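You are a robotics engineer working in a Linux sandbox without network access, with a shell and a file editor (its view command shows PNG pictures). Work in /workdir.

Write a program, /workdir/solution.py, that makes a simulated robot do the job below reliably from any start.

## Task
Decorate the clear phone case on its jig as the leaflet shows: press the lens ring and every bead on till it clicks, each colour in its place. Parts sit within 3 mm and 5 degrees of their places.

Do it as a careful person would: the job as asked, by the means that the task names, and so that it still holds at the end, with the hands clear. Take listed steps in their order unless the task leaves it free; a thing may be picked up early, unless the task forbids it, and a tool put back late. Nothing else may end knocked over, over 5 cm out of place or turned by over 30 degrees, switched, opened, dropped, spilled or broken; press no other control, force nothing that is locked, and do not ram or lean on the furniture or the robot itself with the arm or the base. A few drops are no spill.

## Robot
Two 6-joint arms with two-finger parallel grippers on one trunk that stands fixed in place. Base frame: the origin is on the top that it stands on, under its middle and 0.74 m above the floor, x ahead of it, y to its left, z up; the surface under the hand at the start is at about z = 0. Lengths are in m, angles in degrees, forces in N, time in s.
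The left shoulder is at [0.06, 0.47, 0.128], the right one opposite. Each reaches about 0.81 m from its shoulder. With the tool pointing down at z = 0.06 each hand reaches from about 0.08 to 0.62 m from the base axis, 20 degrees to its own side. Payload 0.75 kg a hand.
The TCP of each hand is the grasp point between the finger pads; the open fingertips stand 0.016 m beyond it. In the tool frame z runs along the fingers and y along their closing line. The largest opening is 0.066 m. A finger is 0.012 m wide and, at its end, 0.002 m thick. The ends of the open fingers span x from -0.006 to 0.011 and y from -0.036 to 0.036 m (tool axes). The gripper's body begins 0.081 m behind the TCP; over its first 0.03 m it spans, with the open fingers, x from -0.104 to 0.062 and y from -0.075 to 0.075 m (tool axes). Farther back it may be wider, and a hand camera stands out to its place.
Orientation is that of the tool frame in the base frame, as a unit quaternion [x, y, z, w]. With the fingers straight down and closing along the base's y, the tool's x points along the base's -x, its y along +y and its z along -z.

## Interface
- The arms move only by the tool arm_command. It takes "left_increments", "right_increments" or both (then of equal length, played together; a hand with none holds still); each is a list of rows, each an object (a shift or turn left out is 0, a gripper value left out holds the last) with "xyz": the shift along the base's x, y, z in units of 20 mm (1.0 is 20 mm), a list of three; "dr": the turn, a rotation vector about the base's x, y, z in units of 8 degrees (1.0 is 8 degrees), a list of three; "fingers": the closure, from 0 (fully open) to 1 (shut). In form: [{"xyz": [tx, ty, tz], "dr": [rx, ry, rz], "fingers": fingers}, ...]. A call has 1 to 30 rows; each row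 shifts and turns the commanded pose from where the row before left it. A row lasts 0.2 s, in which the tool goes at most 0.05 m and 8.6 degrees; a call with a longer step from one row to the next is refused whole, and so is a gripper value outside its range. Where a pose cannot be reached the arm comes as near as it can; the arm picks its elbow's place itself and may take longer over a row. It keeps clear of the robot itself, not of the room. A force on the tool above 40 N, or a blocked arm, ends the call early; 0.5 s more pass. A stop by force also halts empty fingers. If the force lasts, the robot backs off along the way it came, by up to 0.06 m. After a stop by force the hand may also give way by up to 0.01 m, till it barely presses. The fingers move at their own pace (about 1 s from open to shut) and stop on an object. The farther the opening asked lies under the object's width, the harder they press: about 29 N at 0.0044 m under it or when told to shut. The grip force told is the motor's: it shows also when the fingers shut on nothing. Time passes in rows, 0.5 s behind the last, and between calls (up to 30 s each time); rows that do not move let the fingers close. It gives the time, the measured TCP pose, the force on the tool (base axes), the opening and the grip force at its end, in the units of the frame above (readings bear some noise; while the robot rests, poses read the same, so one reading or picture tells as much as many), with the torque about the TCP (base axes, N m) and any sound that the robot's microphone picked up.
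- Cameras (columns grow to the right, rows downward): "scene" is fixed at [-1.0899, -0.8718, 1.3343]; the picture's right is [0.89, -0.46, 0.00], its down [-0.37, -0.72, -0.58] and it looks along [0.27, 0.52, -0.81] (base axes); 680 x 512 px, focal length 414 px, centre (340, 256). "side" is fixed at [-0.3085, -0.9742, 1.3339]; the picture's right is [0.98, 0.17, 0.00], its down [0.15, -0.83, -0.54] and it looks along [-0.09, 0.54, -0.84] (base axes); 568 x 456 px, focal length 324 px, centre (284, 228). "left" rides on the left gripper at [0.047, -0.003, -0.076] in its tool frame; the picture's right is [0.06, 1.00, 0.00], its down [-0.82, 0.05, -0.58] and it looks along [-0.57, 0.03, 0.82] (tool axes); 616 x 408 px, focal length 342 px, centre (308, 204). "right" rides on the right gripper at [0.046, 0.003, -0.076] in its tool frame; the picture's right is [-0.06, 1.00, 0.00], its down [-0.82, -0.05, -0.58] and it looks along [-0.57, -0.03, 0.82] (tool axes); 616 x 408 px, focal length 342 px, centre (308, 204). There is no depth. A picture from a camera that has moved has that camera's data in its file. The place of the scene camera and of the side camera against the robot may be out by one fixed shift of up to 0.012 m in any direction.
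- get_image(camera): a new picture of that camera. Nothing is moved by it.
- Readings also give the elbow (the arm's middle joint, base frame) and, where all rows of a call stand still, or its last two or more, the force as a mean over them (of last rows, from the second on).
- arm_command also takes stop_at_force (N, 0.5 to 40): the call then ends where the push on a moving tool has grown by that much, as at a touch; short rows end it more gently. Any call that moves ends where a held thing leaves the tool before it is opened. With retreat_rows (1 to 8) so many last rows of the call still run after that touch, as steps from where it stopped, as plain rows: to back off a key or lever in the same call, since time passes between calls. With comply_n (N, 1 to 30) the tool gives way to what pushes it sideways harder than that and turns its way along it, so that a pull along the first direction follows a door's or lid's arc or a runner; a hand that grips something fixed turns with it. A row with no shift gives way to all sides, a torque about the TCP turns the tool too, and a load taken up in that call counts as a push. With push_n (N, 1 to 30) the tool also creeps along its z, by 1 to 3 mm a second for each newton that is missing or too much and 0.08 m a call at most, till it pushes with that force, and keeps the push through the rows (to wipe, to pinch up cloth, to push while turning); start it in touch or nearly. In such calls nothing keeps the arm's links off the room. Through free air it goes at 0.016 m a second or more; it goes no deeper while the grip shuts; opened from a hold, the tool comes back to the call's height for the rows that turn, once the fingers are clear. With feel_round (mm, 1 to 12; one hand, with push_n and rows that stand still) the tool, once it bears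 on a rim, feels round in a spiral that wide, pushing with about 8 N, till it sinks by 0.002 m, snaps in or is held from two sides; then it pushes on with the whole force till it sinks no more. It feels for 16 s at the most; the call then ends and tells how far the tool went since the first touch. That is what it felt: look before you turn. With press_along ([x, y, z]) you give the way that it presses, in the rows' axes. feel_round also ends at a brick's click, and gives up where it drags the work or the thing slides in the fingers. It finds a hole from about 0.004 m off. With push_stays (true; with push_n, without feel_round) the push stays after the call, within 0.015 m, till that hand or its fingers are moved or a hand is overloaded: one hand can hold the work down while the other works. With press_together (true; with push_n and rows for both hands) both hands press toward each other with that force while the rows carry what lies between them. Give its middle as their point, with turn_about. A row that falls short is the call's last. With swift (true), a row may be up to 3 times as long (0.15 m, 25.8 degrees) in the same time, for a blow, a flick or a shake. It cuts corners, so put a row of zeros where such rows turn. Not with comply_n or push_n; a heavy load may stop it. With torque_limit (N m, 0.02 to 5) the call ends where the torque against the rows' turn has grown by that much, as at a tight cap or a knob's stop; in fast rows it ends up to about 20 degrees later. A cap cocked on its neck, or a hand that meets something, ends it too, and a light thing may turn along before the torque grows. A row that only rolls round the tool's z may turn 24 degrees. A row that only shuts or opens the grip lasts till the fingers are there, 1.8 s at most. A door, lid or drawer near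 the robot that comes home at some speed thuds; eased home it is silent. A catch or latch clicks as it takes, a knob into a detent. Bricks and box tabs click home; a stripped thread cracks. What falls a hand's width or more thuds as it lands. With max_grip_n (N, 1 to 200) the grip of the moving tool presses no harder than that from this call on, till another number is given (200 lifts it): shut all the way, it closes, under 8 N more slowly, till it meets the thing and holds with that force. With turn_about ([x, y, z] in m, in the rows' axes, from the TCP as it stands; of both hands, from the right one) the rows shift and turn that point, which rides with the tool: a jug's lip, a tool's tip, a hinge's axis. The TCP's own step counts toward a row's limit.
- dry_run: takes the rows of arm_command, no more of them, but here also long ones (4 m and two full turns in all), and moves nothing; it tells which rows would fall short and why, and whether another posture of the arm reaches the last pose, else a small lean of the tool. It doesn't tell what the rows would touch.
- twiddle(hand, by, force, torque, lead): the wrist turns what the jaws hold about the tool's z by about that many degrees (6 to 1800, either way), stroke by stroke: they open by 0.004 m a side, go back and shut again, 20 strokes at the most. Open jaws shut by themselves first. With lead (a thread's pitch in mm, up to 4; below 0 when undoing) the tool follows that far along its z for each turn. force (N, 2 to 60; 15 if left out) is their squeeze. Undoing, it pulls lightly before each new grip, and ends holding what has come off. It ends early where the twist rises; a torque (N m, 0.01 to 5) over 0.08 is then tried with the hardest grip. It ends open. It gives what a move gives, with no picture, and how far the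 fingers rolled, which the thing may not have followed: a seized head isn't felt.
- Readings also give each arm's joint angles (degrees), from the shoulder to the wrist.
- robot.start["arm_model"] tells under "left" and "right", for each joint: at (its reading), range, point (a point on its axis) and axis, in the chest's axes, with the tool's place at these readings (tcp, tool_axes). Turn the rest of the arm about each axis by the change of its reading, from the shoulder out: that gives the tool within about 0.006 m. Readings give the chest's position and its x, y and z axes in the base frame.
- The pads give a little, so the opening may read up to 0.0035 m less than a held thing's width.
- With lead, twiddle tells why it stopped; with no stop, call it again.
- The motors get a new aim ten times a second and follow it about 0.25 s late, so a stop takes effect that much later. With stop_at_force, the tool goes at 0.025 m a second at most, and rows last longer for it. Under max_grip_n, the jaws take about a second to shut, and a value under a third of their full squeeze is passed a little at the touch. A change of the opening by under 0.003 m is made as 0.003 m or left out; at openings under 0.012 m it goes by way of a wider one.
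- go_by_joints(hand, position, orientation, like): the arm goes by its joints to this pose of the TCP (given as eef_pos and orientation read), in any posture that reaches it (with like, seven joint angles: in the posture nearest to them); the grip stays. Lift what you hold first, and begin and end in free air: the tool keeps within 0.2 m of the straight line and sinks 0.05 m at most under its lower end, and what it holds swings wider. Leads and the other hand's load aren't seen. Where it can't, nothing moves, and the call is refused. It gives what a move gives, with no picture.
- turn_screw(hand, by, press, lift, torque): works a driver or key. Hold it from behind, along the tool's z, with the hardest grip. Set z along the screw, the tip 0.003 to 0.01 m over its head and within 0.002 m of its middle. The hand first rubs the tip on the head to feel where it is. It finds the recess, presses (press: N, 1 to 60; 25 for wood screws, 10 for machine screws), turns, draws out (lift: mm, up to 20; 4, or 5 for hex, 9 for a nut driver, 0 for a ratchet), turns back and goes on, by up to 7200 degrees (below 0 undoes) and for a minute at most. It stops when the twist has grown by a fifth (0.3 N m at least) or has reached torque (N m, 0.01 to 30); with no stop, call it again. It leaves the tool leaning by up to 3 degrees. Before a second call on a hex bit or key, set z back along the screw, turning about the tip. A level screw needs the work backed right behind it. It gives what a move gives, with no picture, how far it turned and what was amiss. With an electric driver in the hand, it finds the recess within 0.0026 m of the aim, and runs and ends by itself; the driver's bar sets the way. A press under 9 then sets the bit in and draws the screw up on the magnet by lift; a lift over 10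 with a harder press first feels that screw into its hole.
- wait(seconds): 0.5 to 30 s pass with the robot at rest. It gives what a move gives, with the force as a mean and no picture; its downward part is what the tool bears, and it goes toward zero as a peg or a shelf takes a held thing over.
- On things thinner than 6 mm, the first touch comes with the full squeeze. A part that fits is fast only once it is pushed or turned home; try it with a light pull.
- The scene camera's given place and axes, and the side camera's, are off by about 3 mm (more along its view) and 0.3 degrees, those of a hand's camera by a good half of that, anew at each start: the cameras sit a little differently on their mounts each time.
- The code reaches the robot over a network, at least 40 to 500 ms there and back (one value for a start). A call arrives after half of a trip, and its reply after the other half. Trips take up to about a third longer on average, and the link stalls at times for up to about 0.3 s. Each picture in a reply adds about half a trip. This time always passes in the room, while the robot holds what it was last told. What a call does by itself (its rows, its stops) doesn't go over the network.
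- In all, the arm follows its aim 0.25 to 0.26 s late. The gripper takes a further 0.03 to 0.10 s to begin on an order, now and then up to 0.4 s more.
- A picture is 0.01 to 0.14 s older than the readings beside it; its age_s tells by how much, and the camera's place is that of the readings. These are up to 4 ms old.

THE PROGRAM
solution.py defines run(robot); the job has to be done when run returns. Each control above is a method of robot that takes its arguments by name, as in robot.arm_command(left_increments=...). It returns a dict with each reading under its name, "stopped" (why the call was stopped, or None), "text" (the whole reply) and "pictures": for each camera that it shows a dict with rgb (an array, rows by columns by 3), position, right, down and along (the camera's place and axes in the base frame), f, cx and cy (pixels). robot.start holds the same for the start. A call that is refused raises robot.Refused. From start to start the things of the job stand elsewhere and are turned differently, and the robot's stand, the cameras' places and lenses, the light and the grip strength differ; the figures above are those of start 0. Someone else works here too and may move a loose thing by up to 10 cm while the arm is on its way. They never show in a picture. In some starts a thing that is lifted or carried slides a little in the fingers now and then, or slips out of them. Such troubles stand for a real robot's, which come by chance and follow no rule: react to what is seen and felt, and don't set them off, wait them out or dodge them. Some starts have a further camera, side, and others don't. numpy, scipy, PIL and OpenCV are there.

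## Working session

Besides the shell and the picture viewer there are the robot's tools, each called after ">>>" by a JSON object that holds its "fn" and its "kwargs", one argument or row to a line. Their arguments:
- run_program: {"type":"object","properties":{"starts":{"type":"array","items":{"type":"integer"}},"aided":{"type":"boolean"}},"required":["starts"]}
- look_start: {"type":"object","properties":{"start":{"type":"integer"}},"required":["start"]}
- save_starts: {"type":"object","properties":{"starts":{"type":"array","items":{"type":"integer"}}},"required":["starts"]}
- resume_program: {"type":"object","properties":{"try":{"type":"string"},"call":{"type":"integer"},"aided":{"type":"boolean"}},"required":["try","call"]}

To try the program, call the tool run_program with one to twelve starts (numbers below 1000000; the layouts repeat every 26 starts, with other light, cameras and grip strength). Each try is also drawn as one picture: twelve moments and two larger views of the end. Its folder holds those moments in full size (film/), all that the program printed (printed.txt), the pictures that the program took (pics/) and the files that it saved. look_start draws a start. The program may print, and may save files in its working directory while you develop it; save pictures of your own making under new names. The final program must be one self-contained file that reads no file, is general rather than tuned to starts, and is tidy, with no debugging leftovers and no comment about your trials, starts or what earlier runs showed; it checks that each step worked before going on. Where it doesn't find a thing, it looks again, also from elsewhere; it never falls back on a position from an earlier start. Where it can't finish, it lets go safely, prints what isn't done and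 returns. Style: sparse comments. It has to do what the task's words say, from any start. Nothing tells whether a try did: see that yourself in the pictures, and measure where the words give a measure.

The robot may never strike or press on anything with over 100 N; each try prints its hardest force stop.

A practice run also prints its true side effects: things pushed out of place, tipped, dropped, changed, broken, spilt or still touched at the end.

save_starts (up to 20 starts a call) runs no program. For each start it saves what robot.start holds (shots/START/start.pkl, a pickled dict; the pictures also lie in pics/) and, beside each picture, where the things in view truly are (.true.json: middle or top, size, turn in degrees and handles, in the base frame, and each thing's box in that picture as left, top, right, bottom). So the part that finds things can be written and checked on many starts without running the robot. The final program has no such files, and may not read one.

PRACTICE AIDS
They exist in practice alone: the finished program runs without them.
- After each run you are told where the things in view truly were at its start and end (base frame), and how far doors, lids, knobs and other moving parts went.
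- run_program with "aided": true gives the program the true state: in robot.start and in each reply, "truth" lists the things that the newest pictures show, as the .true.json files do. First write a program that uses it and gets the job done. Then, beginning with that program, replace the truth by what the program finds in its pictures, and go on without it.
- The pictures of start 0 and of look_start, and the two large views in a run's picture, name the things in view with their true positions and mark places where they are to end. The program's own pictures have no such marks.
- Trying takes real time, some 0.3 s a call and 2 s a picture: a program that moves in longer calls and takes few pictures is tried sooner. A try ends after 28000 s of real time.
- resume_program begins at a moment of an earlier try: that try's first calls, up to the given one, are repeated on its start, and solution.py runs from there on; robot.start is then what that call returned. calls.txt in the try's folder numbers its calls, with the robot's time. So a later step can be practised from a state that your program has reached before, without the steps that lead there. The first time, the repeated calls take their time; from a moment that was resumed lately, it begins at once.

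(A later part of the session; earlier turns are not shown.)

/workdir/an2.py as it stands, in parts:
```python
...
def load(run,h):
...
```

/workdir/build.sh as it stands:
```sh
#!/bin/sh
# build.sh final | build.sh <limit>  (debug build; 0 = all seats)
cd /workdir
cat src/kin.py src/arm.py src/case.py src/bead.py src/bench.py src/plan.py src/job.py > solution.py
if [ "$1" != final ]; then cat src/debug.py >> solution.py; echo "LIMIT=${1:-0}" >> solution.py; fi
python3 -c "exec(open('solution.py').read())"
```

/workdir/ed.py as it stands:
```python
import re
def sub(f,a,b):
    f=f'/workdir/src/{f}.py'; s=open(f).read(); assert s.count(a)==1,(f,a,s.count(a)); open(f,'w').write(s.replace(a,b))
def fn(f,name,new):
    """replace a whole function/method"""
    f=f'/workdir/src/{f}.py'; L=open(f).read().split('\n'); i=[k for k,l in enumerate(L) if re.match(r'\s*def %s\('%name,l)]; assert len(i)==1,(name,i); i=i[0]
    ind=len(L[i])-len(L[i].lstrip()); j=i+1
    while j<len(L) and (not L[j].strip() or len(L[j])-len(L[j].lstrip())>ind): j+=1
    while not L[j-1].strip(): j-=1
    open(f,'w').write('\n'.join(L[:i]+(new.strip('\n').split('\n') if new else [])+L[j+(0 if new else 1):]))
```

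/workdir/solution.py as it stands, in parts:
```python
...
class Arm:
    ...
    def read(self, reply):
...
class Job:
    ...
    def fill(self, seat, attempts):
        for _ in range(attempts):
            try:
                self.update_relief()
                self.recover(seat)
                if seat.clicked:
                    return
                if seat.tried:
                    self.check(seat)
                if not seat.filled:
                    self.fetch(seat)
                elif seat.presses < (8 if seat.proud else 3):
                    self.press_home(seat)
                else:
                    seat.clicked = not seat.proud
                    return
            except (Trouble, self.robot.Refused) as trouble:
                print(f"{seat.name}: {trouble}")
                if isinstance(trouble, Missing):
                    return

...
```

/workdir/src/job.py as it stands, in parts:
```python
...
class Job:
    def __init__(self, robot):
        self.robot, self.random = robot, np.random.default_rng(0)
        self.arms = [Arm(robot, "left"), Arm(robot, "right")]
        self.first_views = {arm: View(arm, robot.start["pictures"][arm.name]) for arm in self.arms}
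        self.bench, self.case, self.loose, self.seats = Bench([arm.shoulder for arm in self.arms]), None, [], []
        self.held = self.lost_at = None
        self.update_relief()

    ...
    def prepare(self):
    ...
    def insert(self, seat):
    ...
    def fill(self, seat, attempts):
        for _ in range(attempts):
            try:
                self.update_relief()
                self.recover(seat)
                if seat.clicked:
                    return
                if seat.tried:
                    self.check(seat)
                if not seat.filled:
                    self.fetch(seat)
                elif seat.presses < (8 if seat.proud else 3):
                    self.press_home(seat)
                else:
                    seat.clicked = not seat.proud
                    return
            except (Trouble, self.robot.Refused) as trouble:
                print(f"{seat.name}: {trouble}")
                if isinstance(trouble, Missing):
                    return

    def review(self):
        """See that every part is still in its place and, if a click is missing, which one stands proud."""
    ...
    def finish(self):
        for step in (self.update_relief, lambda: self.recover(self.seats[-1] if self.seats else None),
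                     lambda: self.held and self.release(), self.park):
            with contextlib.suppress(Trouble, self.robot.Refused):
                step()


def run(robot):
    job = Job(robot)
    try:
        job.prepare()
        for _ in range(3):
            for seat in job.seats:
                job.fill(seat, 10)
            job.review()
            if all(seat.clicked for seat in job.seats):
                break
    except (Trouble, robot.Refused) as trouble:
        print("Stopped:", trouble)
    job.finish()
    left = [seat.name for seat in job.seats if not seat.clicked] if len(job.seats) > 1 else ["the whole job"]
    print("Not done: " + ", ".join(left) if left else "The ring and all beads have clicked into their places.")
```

```bash
cd /workdir && for s in 112 114 116; do echo "#### $s"; awk '/== red bead 4/{f=1} /== green bead 5/{f=0} f' runs/038_start$s/log.txt | sed 's/  */ /g' | cut -c1-170 | grep -v "settle [0-3] " ; done; echo; grep -h " grip v" runs/038_start*/log.txt | sed 's/  */ /g' | python3 -c "
import sys,re
for l in sys.stdin:
    sc=eval(re.findall(r'\[[\d., ]*,[\d., ]*\]',l)[0])
    if max(sc)<0.5 or max(sc)>sc[0]+0.08: print(l.strip()[:150])"
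```

```text
#### 112
 210 435 424 == red bead 4 from the lens end
 214 444 433 inspect right [ 6.1 86.6 6.8] [ 90. 147.8] v59:0.94/88 v60:0.90/89 
 214 444 434 PINCH 7.9
 214 444 434 pick right att [-100. -0.] 28 cost None [ 60. 48. 55. 1. 78. 160.]
 223 461 447 settle 4 [ 0.1 0.4 -0.4] 0.4
 225 465 450 held [-0.9 3. 14.5] [ 90. 111.9] w 0.0166 v61 0.81 [-0.1 0.2 0.1]
 227 476 463 ! stopped in row 11 (right hand): the held thing left the tool; the commanded pose is now the measured one []
 227 476 463 TROUBLE travel the right arm stopped short v59:0.94/88 v60:0.90/89 v61 0.81 [-0.1 0.2 0.1]
 230 480 468 search v62-62 [[75, 164, 14], [-160, 154, 6], [-192, -97, 6]]
 234 486 473 inspect right [-193.8 -98.1 6.9] [ 90. -146.9] v63:0.95/88 v64:0.78/87 
 234 486 474 pick right att [-146.9 -30. ] 24 cost 3.5 [ 93. -0. 143. -52. 34. -75.]
 243 501 485 held [ 9.3 0. 16.4] [60.3 0. ] w 0.0125 v65 0.80 [-0.1 -0.1 0.1]
 246 510 496 grip v66 [ 9.1 -0. 16.3] [59.5 0.1] [0.53, 0.53, 0.53, 0.09, 0.52] att [-45.1 60.3] 
 248 517 505 wiggle 0.0012 [ 0.7 -1. 1.5] 0.0125
 249 519 510 ! None ['heard: snap']
 251 523 515 press 8 hand F17 click drift [-0.5 0.9 -1.5] [18.5 -0.1 36. ] 0.0133
 251 523 515 release
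#### 114
 210 367 379 == red bead 4 from the lens end
 216 387 395 inspect left [-157.4 108.8 6.7] [ 90. -117.] v56:0.96/86 v57:0.88/88 
 216 387 396 PINCH 6.9
 216 387 396 pick left att [-80. -0.] 26 cost None [-76. 27. 93. 2. 59. 4.]
 224 401 408 held [ 9.2 3.5 12.3] [90.1 36.9] w 0.015 v58 0.77 [-0.1 -0.1 0.1]
 227 410 418 release
 231 415 422 laid [ 31.3 364.4 7.2] [ 90.3 -66.8]
 235 422 428 inspect left [ 31.1 363.9 6.8] [ 90. -67.5] v59:0.95/88 v60:0.91/89 
 235 422 429 pick left att [-67.5 -36. ] 24 cost 3.4 [-41. 32. 93. 17. 87. 21.]
 243 434 439 held [ 9. -0. 16.8] [53.9 -0. ] w 0.0124 v61 0.80 [-0.1 0.1 0.1]
 245 440 447 grip v62 [ 9.2 -0.3 16.8] [53.3 0.1] [0.45, 0.45, 0.44, 0.08, 0.43] att [ 0.3 54.3] 
 252 449 458 settle 6 [-0.2 0.8 -2.3] 0.4
 253 453 465 wiggle 0.0012 [ 3.6 -0.9 4.8] 0.0124
 258 458 473 settle 4 [-0.8 0.7 -0.5] 0.3
 259 462 478 wiggle 0.002 [ 1.9 -0.9 5.8] 0.0124
 262 468 486 wiggle 0.003 [1.9 0.1 5. ] 0.0124
 266 478 499 grip v63 [ 9.2 -0.3 16.8] [53. 0.] [0.4, 0.42, 0.39, 0.07, 0.37] att [-119.7 53.7] 
 273 487 511 settle 6 [-0.6 0.3 -2. ] 0.6
 274 491 518 wiggle 0.002 [ 0.7 -0.3 4. ] 0.0124
 277 497 529 wiggle 0.003 [ 0.5 -0.5 3.5] 0.0126
 280 503 537 wiggle 0.004 [ 2.8 -1. 4.4] 0.0126
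 281 505 539 TROUBLE insert the part does not go in v59:0.95/88 v60:0.91/89 v63 0.37 [ 0.4 0.7 -3.7]
 286 517 552 release
 290 522 556 laid [ 32.4 364.8 7.9] [ 88.9 -60.2]
 295 533 564 sits red bead 4 from the lens end False v65 0.00 [0. 0. 0.] 0
 300 544 573 inspect left [ 32.2 364.8 7. ] [ 90. -61.5] v66:0.96/88 v67:0.87/89 
 300 544 574 pick left att [-61.5 -36. ] 24 cost 3.4 [-39. 33. 91. 15. 89. 18.]
 310 559 585 held [ 8.8 -0. 16.1] [53.8 -0. ] w 0.0126 v68 0.86 [0.3 0.2 0.1]
 313 567 595 grip v69 [ 9. -0.3 16.1] [53.4 -0.3] [0.43, 0.43, 0.43, 0.08, 0.44] att [-29.6 54.2] 
 318 573 603 settle 4 [-0.4 0.3 -1.5] 0.4
 319 577 614 wiggle 0.0012 [ 0.5 -0.2 1.6] 0.0126
 322 584 626 ! None ['heard: snap']
 324 587 632 press 17 hand F21 click drift [-0.3 0.5 -1.1] [18.4 0.3 36.5] 0.0134
 324 587 632 release
#### 116
 236 456 468 == red bead 4 from the lens end
 240 466 477 inspect right [-139.1 66.5 6.5] [ 90. -91.9] v59:0.91/87 v60:0.84/89 
 240 466 477 pick right att [-91.9 -24. ] 24 cost 4.5 [ 70. 20. 108. 16. 30. 152.]
 248 484 491 held [ 9.6 -0. 17.3] [66. -0.] w 0.0124 v61 0.77 [ 0.2 -0.3 0.1]
 248 484 491 TROUBLE insert the part does not go in v59:0.91/87 v60:0.84/89 v61 0.77 [ 0.2 -0.3 0.1]
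 252 496 504 release
 255 501 508 laid [-165.7 -78.3 7.8] [89.9 90. ]
 259 506 513 inspect right [-164.7 -80.3 6.9] [90. 92.8] v62:0.94/87 v63:0.86/89 
 259 506 513 pick right att [ 92.8 -42. ] 24 cost 3.3 [ 77. 36. 88. -9. 97. -11.]
 267 521 525 held [ 8.9 -0. 17.6] [47.9 -0. ] w 0.0124 v64 0.83 [-0.1 0.6 0. ]
 269 526 533 grip v65 [ 8.9 0. 17.6] [47.5 -0. ] [0.68, 0.69, 0.67, 0.11, 0.66] att [-44.9 47.6] 
 272 534 544 wiggle 0.0012 [-0.5 -0.2 1.6] 0.0124
 274 539 553 ! None ['heard: snap']
 276 542 558 press 13 hand F20 click drift [-0.2 0.6 -3.2] [17.5 0.4 34.4] 0.0133
 276 542 558 release

141 252 239 grip v44 [ 8.7 0.1 17.5] [48. 0.4] [0.44, 0.45, 0.44, 0.05, 0.42] att [-74.7 48.1]
185 339 336 grip v51 [ 8.6 -0.1 17.9] [47.7 0.3] [0.49, 0.49, 0.48, 0.13, 0.47] att [164.7 48. ]
233 430 433 grip v58 [ 8.8 0. 16.7] [53.2 0.1] [0.41, 0.41, 0.41, 0.08, 0.41] att [-59.9 54.2]
278 514 521 grip v65 [ 7.9 -0.1 17.2] [47.3 -0.1] [0.42, 0.41, 0.43, 0.08, 0.45] att [134.8 48. ]
303 564 577 grip v69 [ 9. -0.1 16.1] [64.8 -0.3] [0.46, 0.46, 0.45, 0.42, 0.45] att [-44.8 66.1]
348 647 677 grip v75 [ 8.6 -0.1 17.1] [64.8 0.1] [0.49, 0.49, 0.49, 0.07, 0.49] att [89.9 65.8]
374 695 730 grip v79 [-1.1 -0.2 18.2] [ 44.3 -179.2] [0.43, 0.42, 0.46, 0.39, 0.05] att [135.2 -45.3]
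399 741 789 grip v83 [ 9. -0.1 17.7] [53.2 -0.3] [0.4, 0.22, 0.42, 0.21, 0.42] att [-44.9 53.9]
426 791 844 grip v87 [ 9.3 -0. 15.5] [64.1 -0.2] [0.44, 0.44, 0.45, 0.43, 0.44] att [-14.9 65.7]
470 874 933 grip v94 [ 8. 0. 17.2] [47.4 -0.1] [0.38, 0.38, 0.39, 0.07, 0.38] att [-45.1 48. ]
514 958 1029 grip v101 [ 8.5 0. 17.9] [47.7 0. ] [0.47, 0.48, 0.46, 0.1, 0.46] att [-60.2 48.2]
537 1007 1085 grip v105 [ 9.7 -0.1 16.1] [64.9 0. ] [0.39, 0.39, 0.37, 0.41, 0.08] att [ 0.1 66.3]
562 1062 1146 grip v109 [ 8.9 0.1 17.5] [48.4 0.2] [0.46, 0.45, 0.45, 0.13, 0.45] att [-14.9 48.6]
617 1168 1263 grip v117 [ 8.4 -0.1 16.9] [53.6 -0.5] [0.43, 0.41, 0.44, 0.12, 0.45] att [-30.2 54.4]
135 226 221 grip v44 [ 7.5 0.1 17.8] [47.2 -0.1] [0.37, 0.39, 0.35, 0.07, 0.04] att [-15.2 47.8]
211 358 368 grip v55 [ 8.6 0.2 18.6] [47.9 0. ] [0.31, 0.36, 0.29, 0.08, 0.28] att [-0.2 48. ]
238 406 427 grip v59 [ 8.4 0.1 18.2] [47.8 0. ] [0.43, 0.43, 0.43, 0.09, 0.05] att [-15.1 48. ]
266 464 492 grip v64 [ 7.8 -0.1 17.7] [47.3 0.4] [0.47, 0.45, 0.47, 0.05, 0.47] att [-119.9 48.4]
290 509 549 grip v68 [ 9.1 -0.1 15.9] [64.6 -0.1] [0.38, 0.4, 0.38, 0.05, 0.38] att [-90.4 65.9]
332 587 636 grip v75 [ 9.4 -0.1 16.5] [59.2 0.1] [0.44, 0.46, 0.43, 0.03, 0.41] att [14.7 60.4]
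428 764 837 grip v89 [ 8.1 0.3 18.6] [48. -0.4] [0.21, 0.22, 0.24, 0.09, 0.01] att [ 0.2 47.7]
508 908 1011 grip v99 [ 9.6 -0.1 15.8] [64.8 0. ] [0.39, 0.39, 0.39, 0.08, 0.4] att [30. 66.1]
553 993 1100 grip v106 [ 7.7 -0. 17.8] [47.8 -0.2] [0.41, 0.4, 0.39, 0.04, 0.4] att [44.7 47.9]
597 1072 1197 grip v112 [ 8.1 0. 18. ] [48.1 0.7] [0.46, 0.45, 0.45, 0.05, 0.04] att [30.1 48.2]
622 1117 1249 grip v116 [10.1 -0. 17.1] [65.5 -0.6] [0.43, 0.44, 0.41, 0.09, 0.08] att [30.2 66.6]
670 1204 1347 grip v123 [ 7.4 -0.1 17.7] [47.6 0.3] [0.41, 0.42, 0.42, 0.11, 0.41] att [-180. 47.7]
83 142 125 grip v36 [ 4.1 0. 18.2] [ 0.5 176. ] [0.32, 0.32, 0.31, 0.16, 0.07] att [0.1 0.2]
106 186 169 grip v40 [ 8.3 0. 16.5] [53.5 0.5] [0.46, 0.47, 0.47, 0.04, 0.47] att [-45.2 54.3]
156 275 252 grip v47 [ 9.9 -0.1 17.2] [53.9 -0.3] [0.45, 0.45, 0.44, 0.09, 0.43] att [-29.9 54.6]
210 389 379 grip v55 [10. 0.4 16.7] [53.4 -0.3] [0.43, 0.45, 0.4, 0.1, 0.38] att [-119.8 54.2]
322 592 599 grip v73 [ 7.9 0.3 17.6] [47.9 0.1] [0.39, 0.39, 0.4, 0.06, 0.09] att [-14.8 47.9]
353 658 676 grip v78 [ 3.8 -0.1 17.9] [ 0.5 154.2] [0.27, 0.28, 0.21, 0.09, 0.16] att [-29.8 0.2]
399 747 767 grip v85 [ 8.3 -0.1 17.6] [47.6 -0.5] [0.4, 0.39, 0.41, 0.05, 0.41] att [-44.9 47.6]
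487 922 948 grip v99 [ 8.9 0.3 17.1] [47.3 -1. ] [0.42, 0.42, 0.42, 0.12, 0.41] att [ 0.1 48.3]
517 976 1016 grip v104 [ 5. 0.4 18. ] [12.3 -1.2] [0.31, 0.27, 0.33, 0.06, 0.34] att [-75.1 12.3]
561 1059 1109 grip v111 [ 8.1 0.4 16.6] [47.4 -0.3] [0.46, 0.44, 0.46, 0.06, 0.03] att [-14.9 47.6]
614 1155 1207 grip v118 [ 8.2 0.5 17.5] [47.5 0.5] [0.45, 0.43, 0.45, 0.09, 0.46] att [ 0.2 48.3]
648 1219 1287 grip v122 [ 8.2 0.5 16.3] [58.9 0.5] [0.44, 0.43, 0.44, 0.08, 0.45] att [15.1 59.6]
695 1310 1389 grip v129 [ 8.7 0.4 17.1] [47.1 0.3] [0.46, 0.43, 0.46, 0.11, 0.45] att [-14.6 48.1]
157 294 267 grip v48 [ 3.4 -0.3 17.1] [ 0.6 -8.1] [0.24, 0.27, 0.19, 0.02, 0.0] att [164.9 -0.2]
255 489 489 grip v64 [ 2.8 0.2 17.6] [ 0.7 161.3] [0.22, 0.21, 0.23, 0.05, 0.22] att [30.1 0.4]
298 576 580 grip v71 [ 8.9 -0. 16.4] [53.9 -0.7] [0.41, 0.41, 0.39, 0.1, 0.39] att [-0.2 54.4]
344 673 677 grip v78 [ 8.5 -0.2 17.4] [47.6 0.3] [0.46, 0.1, 0.46, 0.09, 0.46] att [-30.1 48.2]
392 770 783 grip v85 [ 8.4 -0.1 17.7] [47.7 -0.2] [0.35, 0.33, 0.35, 0.07, 0.34] att [-30. 48.]
472 930 953 grip v98 [ 8.8 -0. 16.5] [59.1 0.3] [0.45, 0.44, 0.43, 0.05, 0.41] att [15. 59.5]
497 978 1011 grip v102 [ 9.4 -0.1 16. ] [65.2 0.5] [0.43, 0.44, 0.41, 0.06, 0.4] att [29.9 66.3]
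523 1031 1072 grip v106 [ 9.6 -0.1 16.9] [64.7 0.1] [0.42, 0.41, 0.39, 0.09, 0.39] att [14.6 65.5]
549 1085 1131 grip v111 [ 9.5 -0. 15.9] [65.6 0.4] [0.48, 0.47, 0.47, 0.12, 0.46] att [-30.3 66. ]
593 1176 1221 grip v118 [ 9.7 -0.1 15.9] [59. -0.] [0.47, 0.47, 0.45, 0.07, 0.45] att [30. 59.8]
632 1253 1301 grip v125 [ 8.2 -0.2 17.2] [47.6 0.3] [0.46, 0.46, 0.47, 0.09, 0.46] att [14.7 47.8]
80 156 136 grip v36 [ 3.7 -0.2 16.6] [ 1.6 -158.2] [0.31, 0.28, 0.3, 0.1, 0.09] att [-15. 0.2]
156 319 293 grip v51 [ 8.5 0.1 17.1] [48.1 0.2] [0.49, 0.48, 0.49, 0.07, 0.49] att [-29.9 47.9]
408 839 848 grip v93 [ 8.9 0.1 16.6] [53.3 0.2] [0.46, 0.44, 0.46, 0.17, 0.48] att [-45. 54.]
462 958 977 grip v101 [ 9.5 0.3 17.5] [53.4 -0.3] [0.45, 0.44, 0.46, 0.13, 0.46] att [ 0. 54.3]
513 1070 1111 grip v110 [ 6.6 0.3 17.9] [24.4 -0.8] [0.35, 0.34, 0.35, 0.09, 0.03] att [-75.1 24.4]
559 1162 1210 grip v117 [ 9.6 0.2 17.1] [53.8 -0.3] [0.49, 0.49, 0.48, 0.12, 0.48] att [ 0.2 54.3]
177 337 320 grip v52 [ 8.8 0.5 17.4] [53.3 1.9] [0.31, 0.31, 0.3, 0.07, 0.28] att [15. 54.1]
316 630 673 grip v72 [ 9. -0. 18.] [53.8 -0.1] [0.47, 0.47, 0.46, 0.1, 0.05] att [44.9 53.9]
359 721 763 grip v79 [ 8.5 -0.2 17.7] [48.1 1.1] [0.31, 0.27, 0.32, 0.05, 0.32] att [45.3 48.4]
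437 876 945 grip v92 [ 3.2 -0. 17.1] [ 1.2 175.2] [0.28, 0.3, 0.23, 0.03, 0.19] att [-150.2 0.1]
556 1122 1215 grip v110 [ 9.1 -0.1 17.1] [53.5 -0.1] [0.45, 0.44, 0.46, 0.07, 0.45] att [44.8 53.9]
602 1219 1308 grip v117 [ 8.8 0.1 16.6] [53.3 -0.2] [0.46, 0.45, 0.46, 0.11, 0.03] att [ 0. 54.]
143 245 228 grip v46 [ 8.2 -0. 17.8] [47.5 -0.1] [0.29, 0.29, 0.3, 0.04, 0.32] att [-45.1 47.9]
172 300 290 grip v51 [ 4. 0.3 17.1] [ 0.2 68.3] [0.24, 0.25, 0.22, 0.23, 0.05] att [-30.1 0.2]
199 347 347 grip v55 [ 9.2 -0. 16.4] [64.2 0.4] [0.42, 0.41, 0.43, 0.05, 0.42] att [90.3 66.1]
245 440 447 grip v62 [ 9.2 -0.3 16.8] [53.3 0.1] [0.45, 0.45, 0.44, 0.08, 0.43] att [ 0.3 54.3]
266 478 499 grip v63 [ 9.2 -0.3 16.8] [53. 0.] [0.4, 0.42, 0.39, 0.07, 0.37] att [-119.7 53.7]
313 567 595 grip v69 [ 9. -0.3 16.1] [53.4 -0.3] [0.43, 0.43, 0.43, 0.08, 0.44] att [-29.6 54.2]
343 623 666 grip v73 [ 9. -0.3 16.2] [65.3 0.8] [0.44, 0.44, 0.45, 0.07, 0.45] att [-90.4 66.3]
388 709 762 grip v80 [ 8.8 -0.3 17.4] [53.6 -0.2] [0.43, 0.44, 0.43, 0.07, 0.42] att [-14.6 54.4]
435 803 856 grip v87 [ 8.5 -0. 16.8] [53. 0.1] [0.4, 0.39, 0.4, 0.03, 0.42] att [-45.1 54.2]
484 894 959 grip v95 [ 9.9 -0. 16.4] [58.9 -0.4] [0.4, 0.4, 0.4, 0.08, 0.04] att [-29.7 59.9]
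507 941 1013 grip v99 [10.7 -0.1 15.8] [65.1 -0.7] [0.45, 0.45, 0.46, 0.11, 0.03] att [-15. 66.3]
532 994 1070 grip v104 [ 5. -0.1 17. ] [12.5 0.5] [0.27, 0.29, 0.29, 0.08, 0.01] att [-74.7 12. ]
622 1166 1250 grip v118 [ 9.2 -0.3 16.8] [53.8 -0.7] [0.48, 0.48, 0.46, 0.08, 0.45] att [-14.3 54.4]
667 1250 1341 grip v125 [ 8.7 -0.4 17.5] [53. 0.2] [0.39, 0.38, 0.39, 0.07, 0.39] att [ 0.2 53.5]
709 1323 1423 grip v132 [ 8.9 -0.4 17.2] [53.6 -0.3] [0.39, 0.39, 0.4, 0.06, 0.39] att [15.5 54.1]
130 245 239 grip v43 [ 5.9 -0. 17.8] [12.1 -0.9] [0.43, 0.44, 0.41, 0.04, 0.38] att [60. 12.4]
177 333 333 grip v50 [ 8.7 0.4 18.2] [48.3 -0.2] [0.38, 0.38, 0.38, 0.1, 0.06] att [-0.3 48.6]
227 420 434 grip v57 [ 8.2 0.4 18.2] [47.5 -0.1] [0.45, 0.44, 0.47, 0.12, 0.46] att [-15. 48.1]
255 480 495 grip v61 [-0.4 -0.2 18.4] [ 38.7 179.7] [0.43, 0.46, 0.46, 0.47, 0.01] att [-149.8 -40.2]
325 606 635 grip v73 [ 8.3 -0.3 18. ] [48.6 -0.2] [0.43, 0.43, 0.43, 0.04, 0.08] att [14.7 48.7]
394 737 778 grip v84 [ 8. 0.3 18.1] [47.9 0.2] [0.23, 0.24, 0.22, 0.06, 0.08] att [-0.1 48.3]
510 952 1011 grip v103 [ 8. -0.1 16.3] [53.5 0.3] [0.49, 0.47, 0.49, 0.03, 0.48] att [45.1 54.3]
554 1034 1100 grip v110 [ 9.2 -0.1 17.1] [53.9 0. ] [0.45, 0.45, 0.45, 0.06, 0.44] att [30. 54.4]
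631 1178 1252 grip v123 [ 3.4 0.1 17.8] [ 0.5 127.7] [0.38, 0.38, 0.35, 0.31, 0.34] att [30.2 0. ]
81 145 131 grip v36 [ 3.3 -0.7 17.5] [ 1.4 164.3] [0.09, 0.08, 0.13, 0.08, 0.13] att [165. -0.2]
142 269 249 grip v45 [ 8.6 0.1 16. ] [58.7 0.8] [0.45, 0.44, 0.42, 0.06, 0.42] att [119.9 60. ]
461 900 950 grip v94 [ 8.4 -0. 18. ] [47.9 -0. ] [0.37, 0.37, 0.37, 0.08, 0.03] att [ 0.1 48.3]
512 994 1045 grip v102 [ 7.5 -0.1 17.6] [47.3 -0.3] [0.37, 0.37, 0.38, 0.09, 0.03] att [-14.8 48. ]
566 1104 1168 grip v111 [ 5.6 -0.2 17.5] [12.3 -0.4] [0.41, 0.4, 0.41, 0.08, 0.43] att [-90. 12.]
592 1149 1219 grip v115 [ 9.1 -0.1 17.6] [53.4 -0.3] [0.43, 0.43, 0.43, 0.11, 0.04] att [-15.2 54.3]
638 1235 1304 grip v122 [ 8.8 -0.1 17.2] [53.3 0.6] [0.38, 0.37, 0.39, 0.08, 0.08] att [-0.1 54.1]
700 1367 1447 grip v131 [ 8. -0.1 17.1] [47.6 0.4] [0.48, 0.48, 0.49, 0.08, 0.49] att [ 0.2 48.3]
725 1416 1505 grip v135 [ 8.5 -0.1 16.6] [53.7 0.1] [0.41, 0.41, 0.41, 0.08, 0.39] att [-14.8 54.6]
110 188 184 grip v40 [ 9.1 -0.3 16.3] [58.9 0.3] [0.45, 0.45, 0.45, 0.05, 0.45] att [104.8 60.4]
157 278 268 grip v47 [ 9. 0. 16.9] [53.2 1.1] [0.3, 0.31, 0.26, 0.08, 0.28] att [-15.1 54. ]
170 302 307 grip v48 [ 8.8 0. 16.8] [52.2 2. ] [0.44, 0.43, 0.43, 0.07, 0.42] att [15.4 53.2]
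219 390 412 grip v55 [ 8.4 -0.1 17.6] [47.6 -0.1] [0.49, 0.48, 0.49, 0.09, 0.49] att [-30.1 48.4]
247 447 476 grip v59 [-1.2 -0. 18. ] [ 49.6 -179.6] [0.41, 0.41, 0.4, 0.39, 0.02] att [-165. -49.8]
288 521 558 grip v66 [ 8.4 0. 17. ] [48. -0.6] [0.46, 0.45, 0.47, 0.05, 0.29] att [30.2 48. ]
315 575 622 grip v70 [ 9.1 0. 16.3] [53.4 -0.5] [0.43, 0.44, 0.43, 0.05, 0.06] att [-0. 54.]
393 742 810 grip v81 [ 8.8 -0.3 16.4] [59.4 -0.5] [0.43, 0.43, 0.43, 0.11, 0.07] att [-15.2 59.7]
512 979 1069 grip v99 [ 8. 0. 16.9] [47.5 0.1] [0.42, 0.43, 0.4, 0.03, 0.4] att [29.9 47.5]
545 1047 1147 grip v103 [ 9. 0.1 16.9] [65.5 0.1] [0.38, 0.39, 0.36, 0.07, 0.35] att [15.1 66.2]
589 1129 1235 grip v110 [ 9.1 0. 18. ] [48.2 -0.2] [0.35, 0.36, 0.33, 0.06, 0.33] att [14.8 48.5]
615 1175 1287 grip v114 [ 9.5 0. 17.7] [48. 0.] [0.44, 0.44, 0.43, 0.09, 0.42] att [30.1 48.2]
669 1270 1392 grip v122 [ 8.8 0.1 17.4] [48. 0.2] [0.46, 0.45, 0.45, 0.05, 0.44] att [15.1 48.1]
138 244 221 grip v46 [ 9.4 0.1 16.5] [58.8 0.6] [0.4, 0.42, 0.38, 0.05, 0.37] att [120.1 60.1]
165 290 270 grip v51 [ 5.2 0.3 18.3] [11.5 -1.6] [0.2, 0.21, 0.18, 0.12, 0.02] att [-0.1 11.1]
208 367 356 grip v58 [ 8.3 0.2 17.2] [53.2 -0.2] [0.47, 0.46, 0.47, 0.06, 0.04] att [-30.1 53.4]
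258 470 468 grip v65 [ 8.2 0. 17.7] [47.8 -0.3] [0.4, 0.38, 0.41, 0.08, 0.41] att [15.2 48. ]
300 558 563 grip v72 [ 7.9 -0.1 17.5] [48. -0.9] [0.48, 0.45, 0.47, 0.03, 0.48] att [30.4 48.2]
325 612 625 grip v76 [ 9.7 0. 15.6] [59.7 -0.3] [0.43, 0.43, 0.43, 0.06, 0.42] att [14.9 60.3]
356 672 692 grip v81 [ 4. 0.3 17.7] [ 1.5 175.6] [0.22, 0.25, 0.24, 0.25, 0.22] att [149.8 0.4]
382 718 748 grip v85 [10.1 0.2 18. ] [59.4 -0.1] [0.48, 0.48, 0.48, 0.1, 0.49] att [29.9 60. ]
428 811 844 grip v93 [ 8.5 0.2 17.4] [53.2 -0.4] [0.47, 0.45, 0.47, 0.08, 0.06] att [-30. 53.7]
452 865 902 grip v97 [ 8.1 0.1 16.6] [53. -0.2] [0.38, 0.36, 0.38, 0.06, 0.4] att [15. 53.8]
494 946 996 grip v104 [ 8.2 0.1 17.5] [47.4 0.1] [0.35, 0.36, 0.37, 0.04, 0.37] att [29.9 48.1]
519 997 1058 grip v108 [ 8. 0.2 17.3] [47.9 -0.4] [0.27, 0.27, 0.28, 0.06, 0.02] att [15.2 47.6]
561 1079 1145 grip v115 [ 8.6 0.2 18.1] [47.9 0.8] [0.24, 0.22, 0.27, 0.06, 0.28] att [14.8 47.9]
604 1156 1232 grip v122 [ 8.6 0.1 18.1] [47.7 -0.3] [0.33, 0.35, 0.31, 0.04, 0.3] att [30.2 48.1]
651 1244 1324 grip v129 [ 7.8 0.1 17.6] [47.8 -0.1] [0.34, 0.33, 0.35, 0.09, 0.35] att [15.2 48.1]
80 147 131 grip v36 [ 3.1 0.1 17. ] [ 0.6 -67. ] [0.38, 0.38, 0.38, 0.07, 0.14] att [-14.9 0.4]
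145 280 258 grip v47 [ 9.5 0.1 16.4] [53.7 -0.3] [0.45, 0.45, 0.43, 0.1, 0.43] att [-29.6 54.4]
187 367 358 grip v54 [ 8.5 0.2 16.7] [53.4 -0.2] [0.44, 0.44, 0.43, 0.05, 0.43] att [-59.7 53.8]
209 414 414 grip v58 [ 9.5 0.2 16.6] [58.9 0. ] [0.44, 0.43, 0.45, 0.42, 0.45] att [-44.5 60.3]
280 559 568 grip v70 [ 8.5 0.1 17.6] [48.3 -0.3] [0.42, 0.43, 0.4, 0.05, 0.39] att [-44.8 48.1]
321 645 658 grip v77 [ 8.1 0.2 16.8] [47.5 0.5] [0.48, 0.48, 0.48, 0.08, 0.46] att [-44.7 47.9]
391 784 813 grip v88 [ 8.4 0.2 18.1] [47.6 0.1] [0.46, 0.45, 0.47, 0.08, 0.45] att [-15.2 48.1]
435 868 907 grip v95 [ 7.7 0.2 17.2] [47.6 0.4] [0.36, 0.35, 0.36, 0.11, 0.34] att [-0.1 47.9]
556 1091 1153 grip v113 [ 8. 0.2 17.6] [47.8 -0. ] [0.44, 0.44, 0.46, 0.04, 0.07] att [ 0. 48.1]
650 1267 1341 grip v127 [ 7.8 0.2 17.4] [47.6 0.1] [0.47, 0.46, 0.47, 0.07, 0.45] att [-14.9 48. ]
```

```bash
cd /workdir && python3 - <<'E'
import pickle,glob
for f in sorted(glob.glob('runs/0[23][09]_start*/views/truth_end.pkl')):
    T=[t for t in pickle.load(open(f,'rb')) if t['name'].endswith(' bead') or t['name']=='lens ring']
    print(f.split('/')[1],len(T),max([t.get('tilt',0) for t in T],default=None),end=' | ')
E
python3 - <<'E'
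import sys; sys.path.insert(0,'/workdir')
from ed import *
fn('job','run','''def run(robot):
    job = Job(robot)
    try:
        job.prepare()
        for _ in range(3):
            for seat in job.seats:
                job.fill(seat, 10)
            job.review()
            if all(seat.clicked for seat in job.seats):
                break
    except job.mishaps as trouble:
        print("Stopped:", trouble)
    job.finish()
    left = [seat.name for seat in job.seats if not seat.clicked] if len(job.seats) > 1 else ["the whole job"]
    print("Not done: " + ", ".join(left) if left else "The ring and all beads have clicked into their places.")
''')
sub('job','except (Trouble, self.robot.Refused) as trouble:','except self.mishaps as trouble:')
sub('job','contextlib.suppress(Trouble, self.robot.Refused)','contextlib.suppress(*self.mishaps)')
sub('job','''        self.robot, self.random = robot, np.random.default_rng(0)
''','''        self.mishaps, self.random = (Trouble, robot.Refused, ValueError), np.random.default_rng(0)
''')
E
cd /workdir; grep -n "self.robot" src/job.py; ./build.sh final; tail -c 100 solution.py | xxd | tail -1; python3 -m pyflakes solution.py 2>&1 | head; awk 'length>122' solution.py | wc -l; python3 - <<'E'
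import re,ast
s=open('/workdir/solution.py').read(); t=ast.parse(s)
names={n.name for n in ast.walk(t) if isinstance(n,(ast.FunctionDef,ast.ClassDef))}|{x.id for n in t.body if isinstance(n,ast.Assign) for g in n.targets for x in ast.walk(g) if isinstance(x,ast.Name)}
print('unused',[n for n in names if len(re.findall(r'\b%s\b'%n,s))<2])
E
grep -n "#" solution.py; sed -n 30,84p src/kin.py
```

```text
029_start15 15 0 | 029_start17 15 0 | 029_start18 15 0 | 029_start19 16 0 | 029_start20 16 0 | 029_start8 16 0 | 030_start1009 16 0 | 030_start2024 16 0 | 030_start3039 16 0 | 030_start4054 16 0 | 030_start5017 16 0 | 030_start6006 16 0 | 030_start7021 16 0 | 030_start8010 16 0 | 
python3.13: No module named pyflakes
3
unused []
94:# Spread of the calibration: joint zeros, base shift, base tilt, camera shift, camera turn.
244:        # The robot takes only increments, so its standing order is reckoned from where the arm came to rest.
327:        # A part that is still gripped firmly when the push ends may be levered out again.
339:# The holes in the case's own frame, from the lens end on.
343:# The jig, its clamps and the case as boxes: middle, half size, top.
437:# Per colour: hue and its leeway in degrees, least saturation, and a mix of channels that sets it off from the bench.
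443:# Outlines of a bead's head and peg as (height over the head's underside, radius).
654:# A finger in sections along the tool's z: z, least x, greatest x, inner y, outer y.
789:        # Until the bench has been seen, keep well above it and away from its back.
823:        # The leaflet leans back from its foot, and its sides are sheer.
840:# Angles between the fingers and a part's axis that a grip may have.
1037:# Calibration views as (heading, side to look from, tilt, distance).
1066:    # Moving
1101:    # Looking
1214:            # The phone shows yellow through the case's sides and round its lens.
1323:    # Handling
1480:        # In a tight corner the fingers may brush what is beside the part.
    return np.array([[c, -s, 0], [s, c, 0], [0, 0, 1]])


def rotvec(R):
    return Rotation.from_matrix(R).as_rotvec()


def rotmat(w):
    return cv2.Rodrigues(np.asarray(w, float))[0]


def unit(v):
    return np.asarray(v, float) / np.linalg.norm(v)


def wrap(a):
    return (a + np.pi) % (2 * np.pi) - np.pi


def attitude(heading, tilt):
    """Tool axes with the camera facing `heading`; a positive tilt swings the fingers that way."""
    return rz(heading) @ ry(-tilt) @ np.diag([-1.0, 1, -1])


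def forward(shoulder, q):
    A = rz(q[0]) @ ry(q[1])
    B = A @ ry(q[2] - np.pi / 2)
    R = B @ rx(q[3]) @ ry(q[4]) @ rx(q[5]) @ FLANGE
    return shoulder + A @ UPPER + FORE * B[:, 0] + HAND * R[:, 2], R


def inverse(shoulder, p, R):
    w = p - HAND * R[:, 2] - shoulder
    r, upper = np.hypot(w[0], w[1]), np.linalg.norm(UPPER)
    c = (w @ w - upper ** 2 - FORE ** 2) / (2 * upper * FORE)
    if abs(c) > 1:
        return None
    bend, crook = np.arccos(c), np.arctan2(UPPER[0], UPPER[2])
    q0 = np.arctan2(w[1], w[0])
    q1 = np.arctan2(r, w[2]) - np.arctan2(FORE * np.sin(bend), upper + FORE * c) - crook
    q2 = bend + crook
    W = (rz(q0) @ ry(q1 + q2 - np.pi / 2)).T @ R @ FLANGE.T
    return np.array([q0, q1, q2, np.arctan2(W[1, 0], -W[2, 0]), np.arccos(np.clip(W[0, 0], -1, 1)),
                     np.arctan2(W[0, 1], W[0, 2])])


def jacobian(q):
    A = rz(q[0]) @ ry(q[1])
    B = A @ ry(q[2] - np.pi / 2)
    p, R = forward(0, q)
    shoulder, elbow = np.zeros(3), A @ UPPER
    wrist = elbow + FORE * B[:, 0]
    axes = np.array([UP, A[:, 1], A[:, 1], B[:, 0], (B @ rx(q[3]))[:, 1], R[:, 2]])
    pivots = np.array([shoulder, shoulder, elbow, wrist, wrist, wrist])
    return np.vstack([np.cross(axes, p - pivots).T, axes.T])bash: xxd: command not found
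```

```bash
cd /workdir && python3 - <<'E'
from ed import *
sub('job','''                    seat.clicked = not seat.proud
''','''                    seat.clicked = not seat.proud
                    print(f"{seat.name}: no click was heard; it {'stands proud' if seat.proud else 'looks fully seated'}")
''')
sub('job','"The ring and all beads have clicked into their places."','"The ring and all beads are pressed home in their places."')
E
./build.sh final; awk 'length>122 {print FNR": "length}' solution.py; tail -c 60 solution.py | od -c | tail -2; rm -rf src_039; cp -r src src_039; cp solution.py final_039.py
```

```text
631: 123
1262: 123
1327: 123
0000060   r       p   l   a   c   e   s   .   "   )  \n
0000074
```

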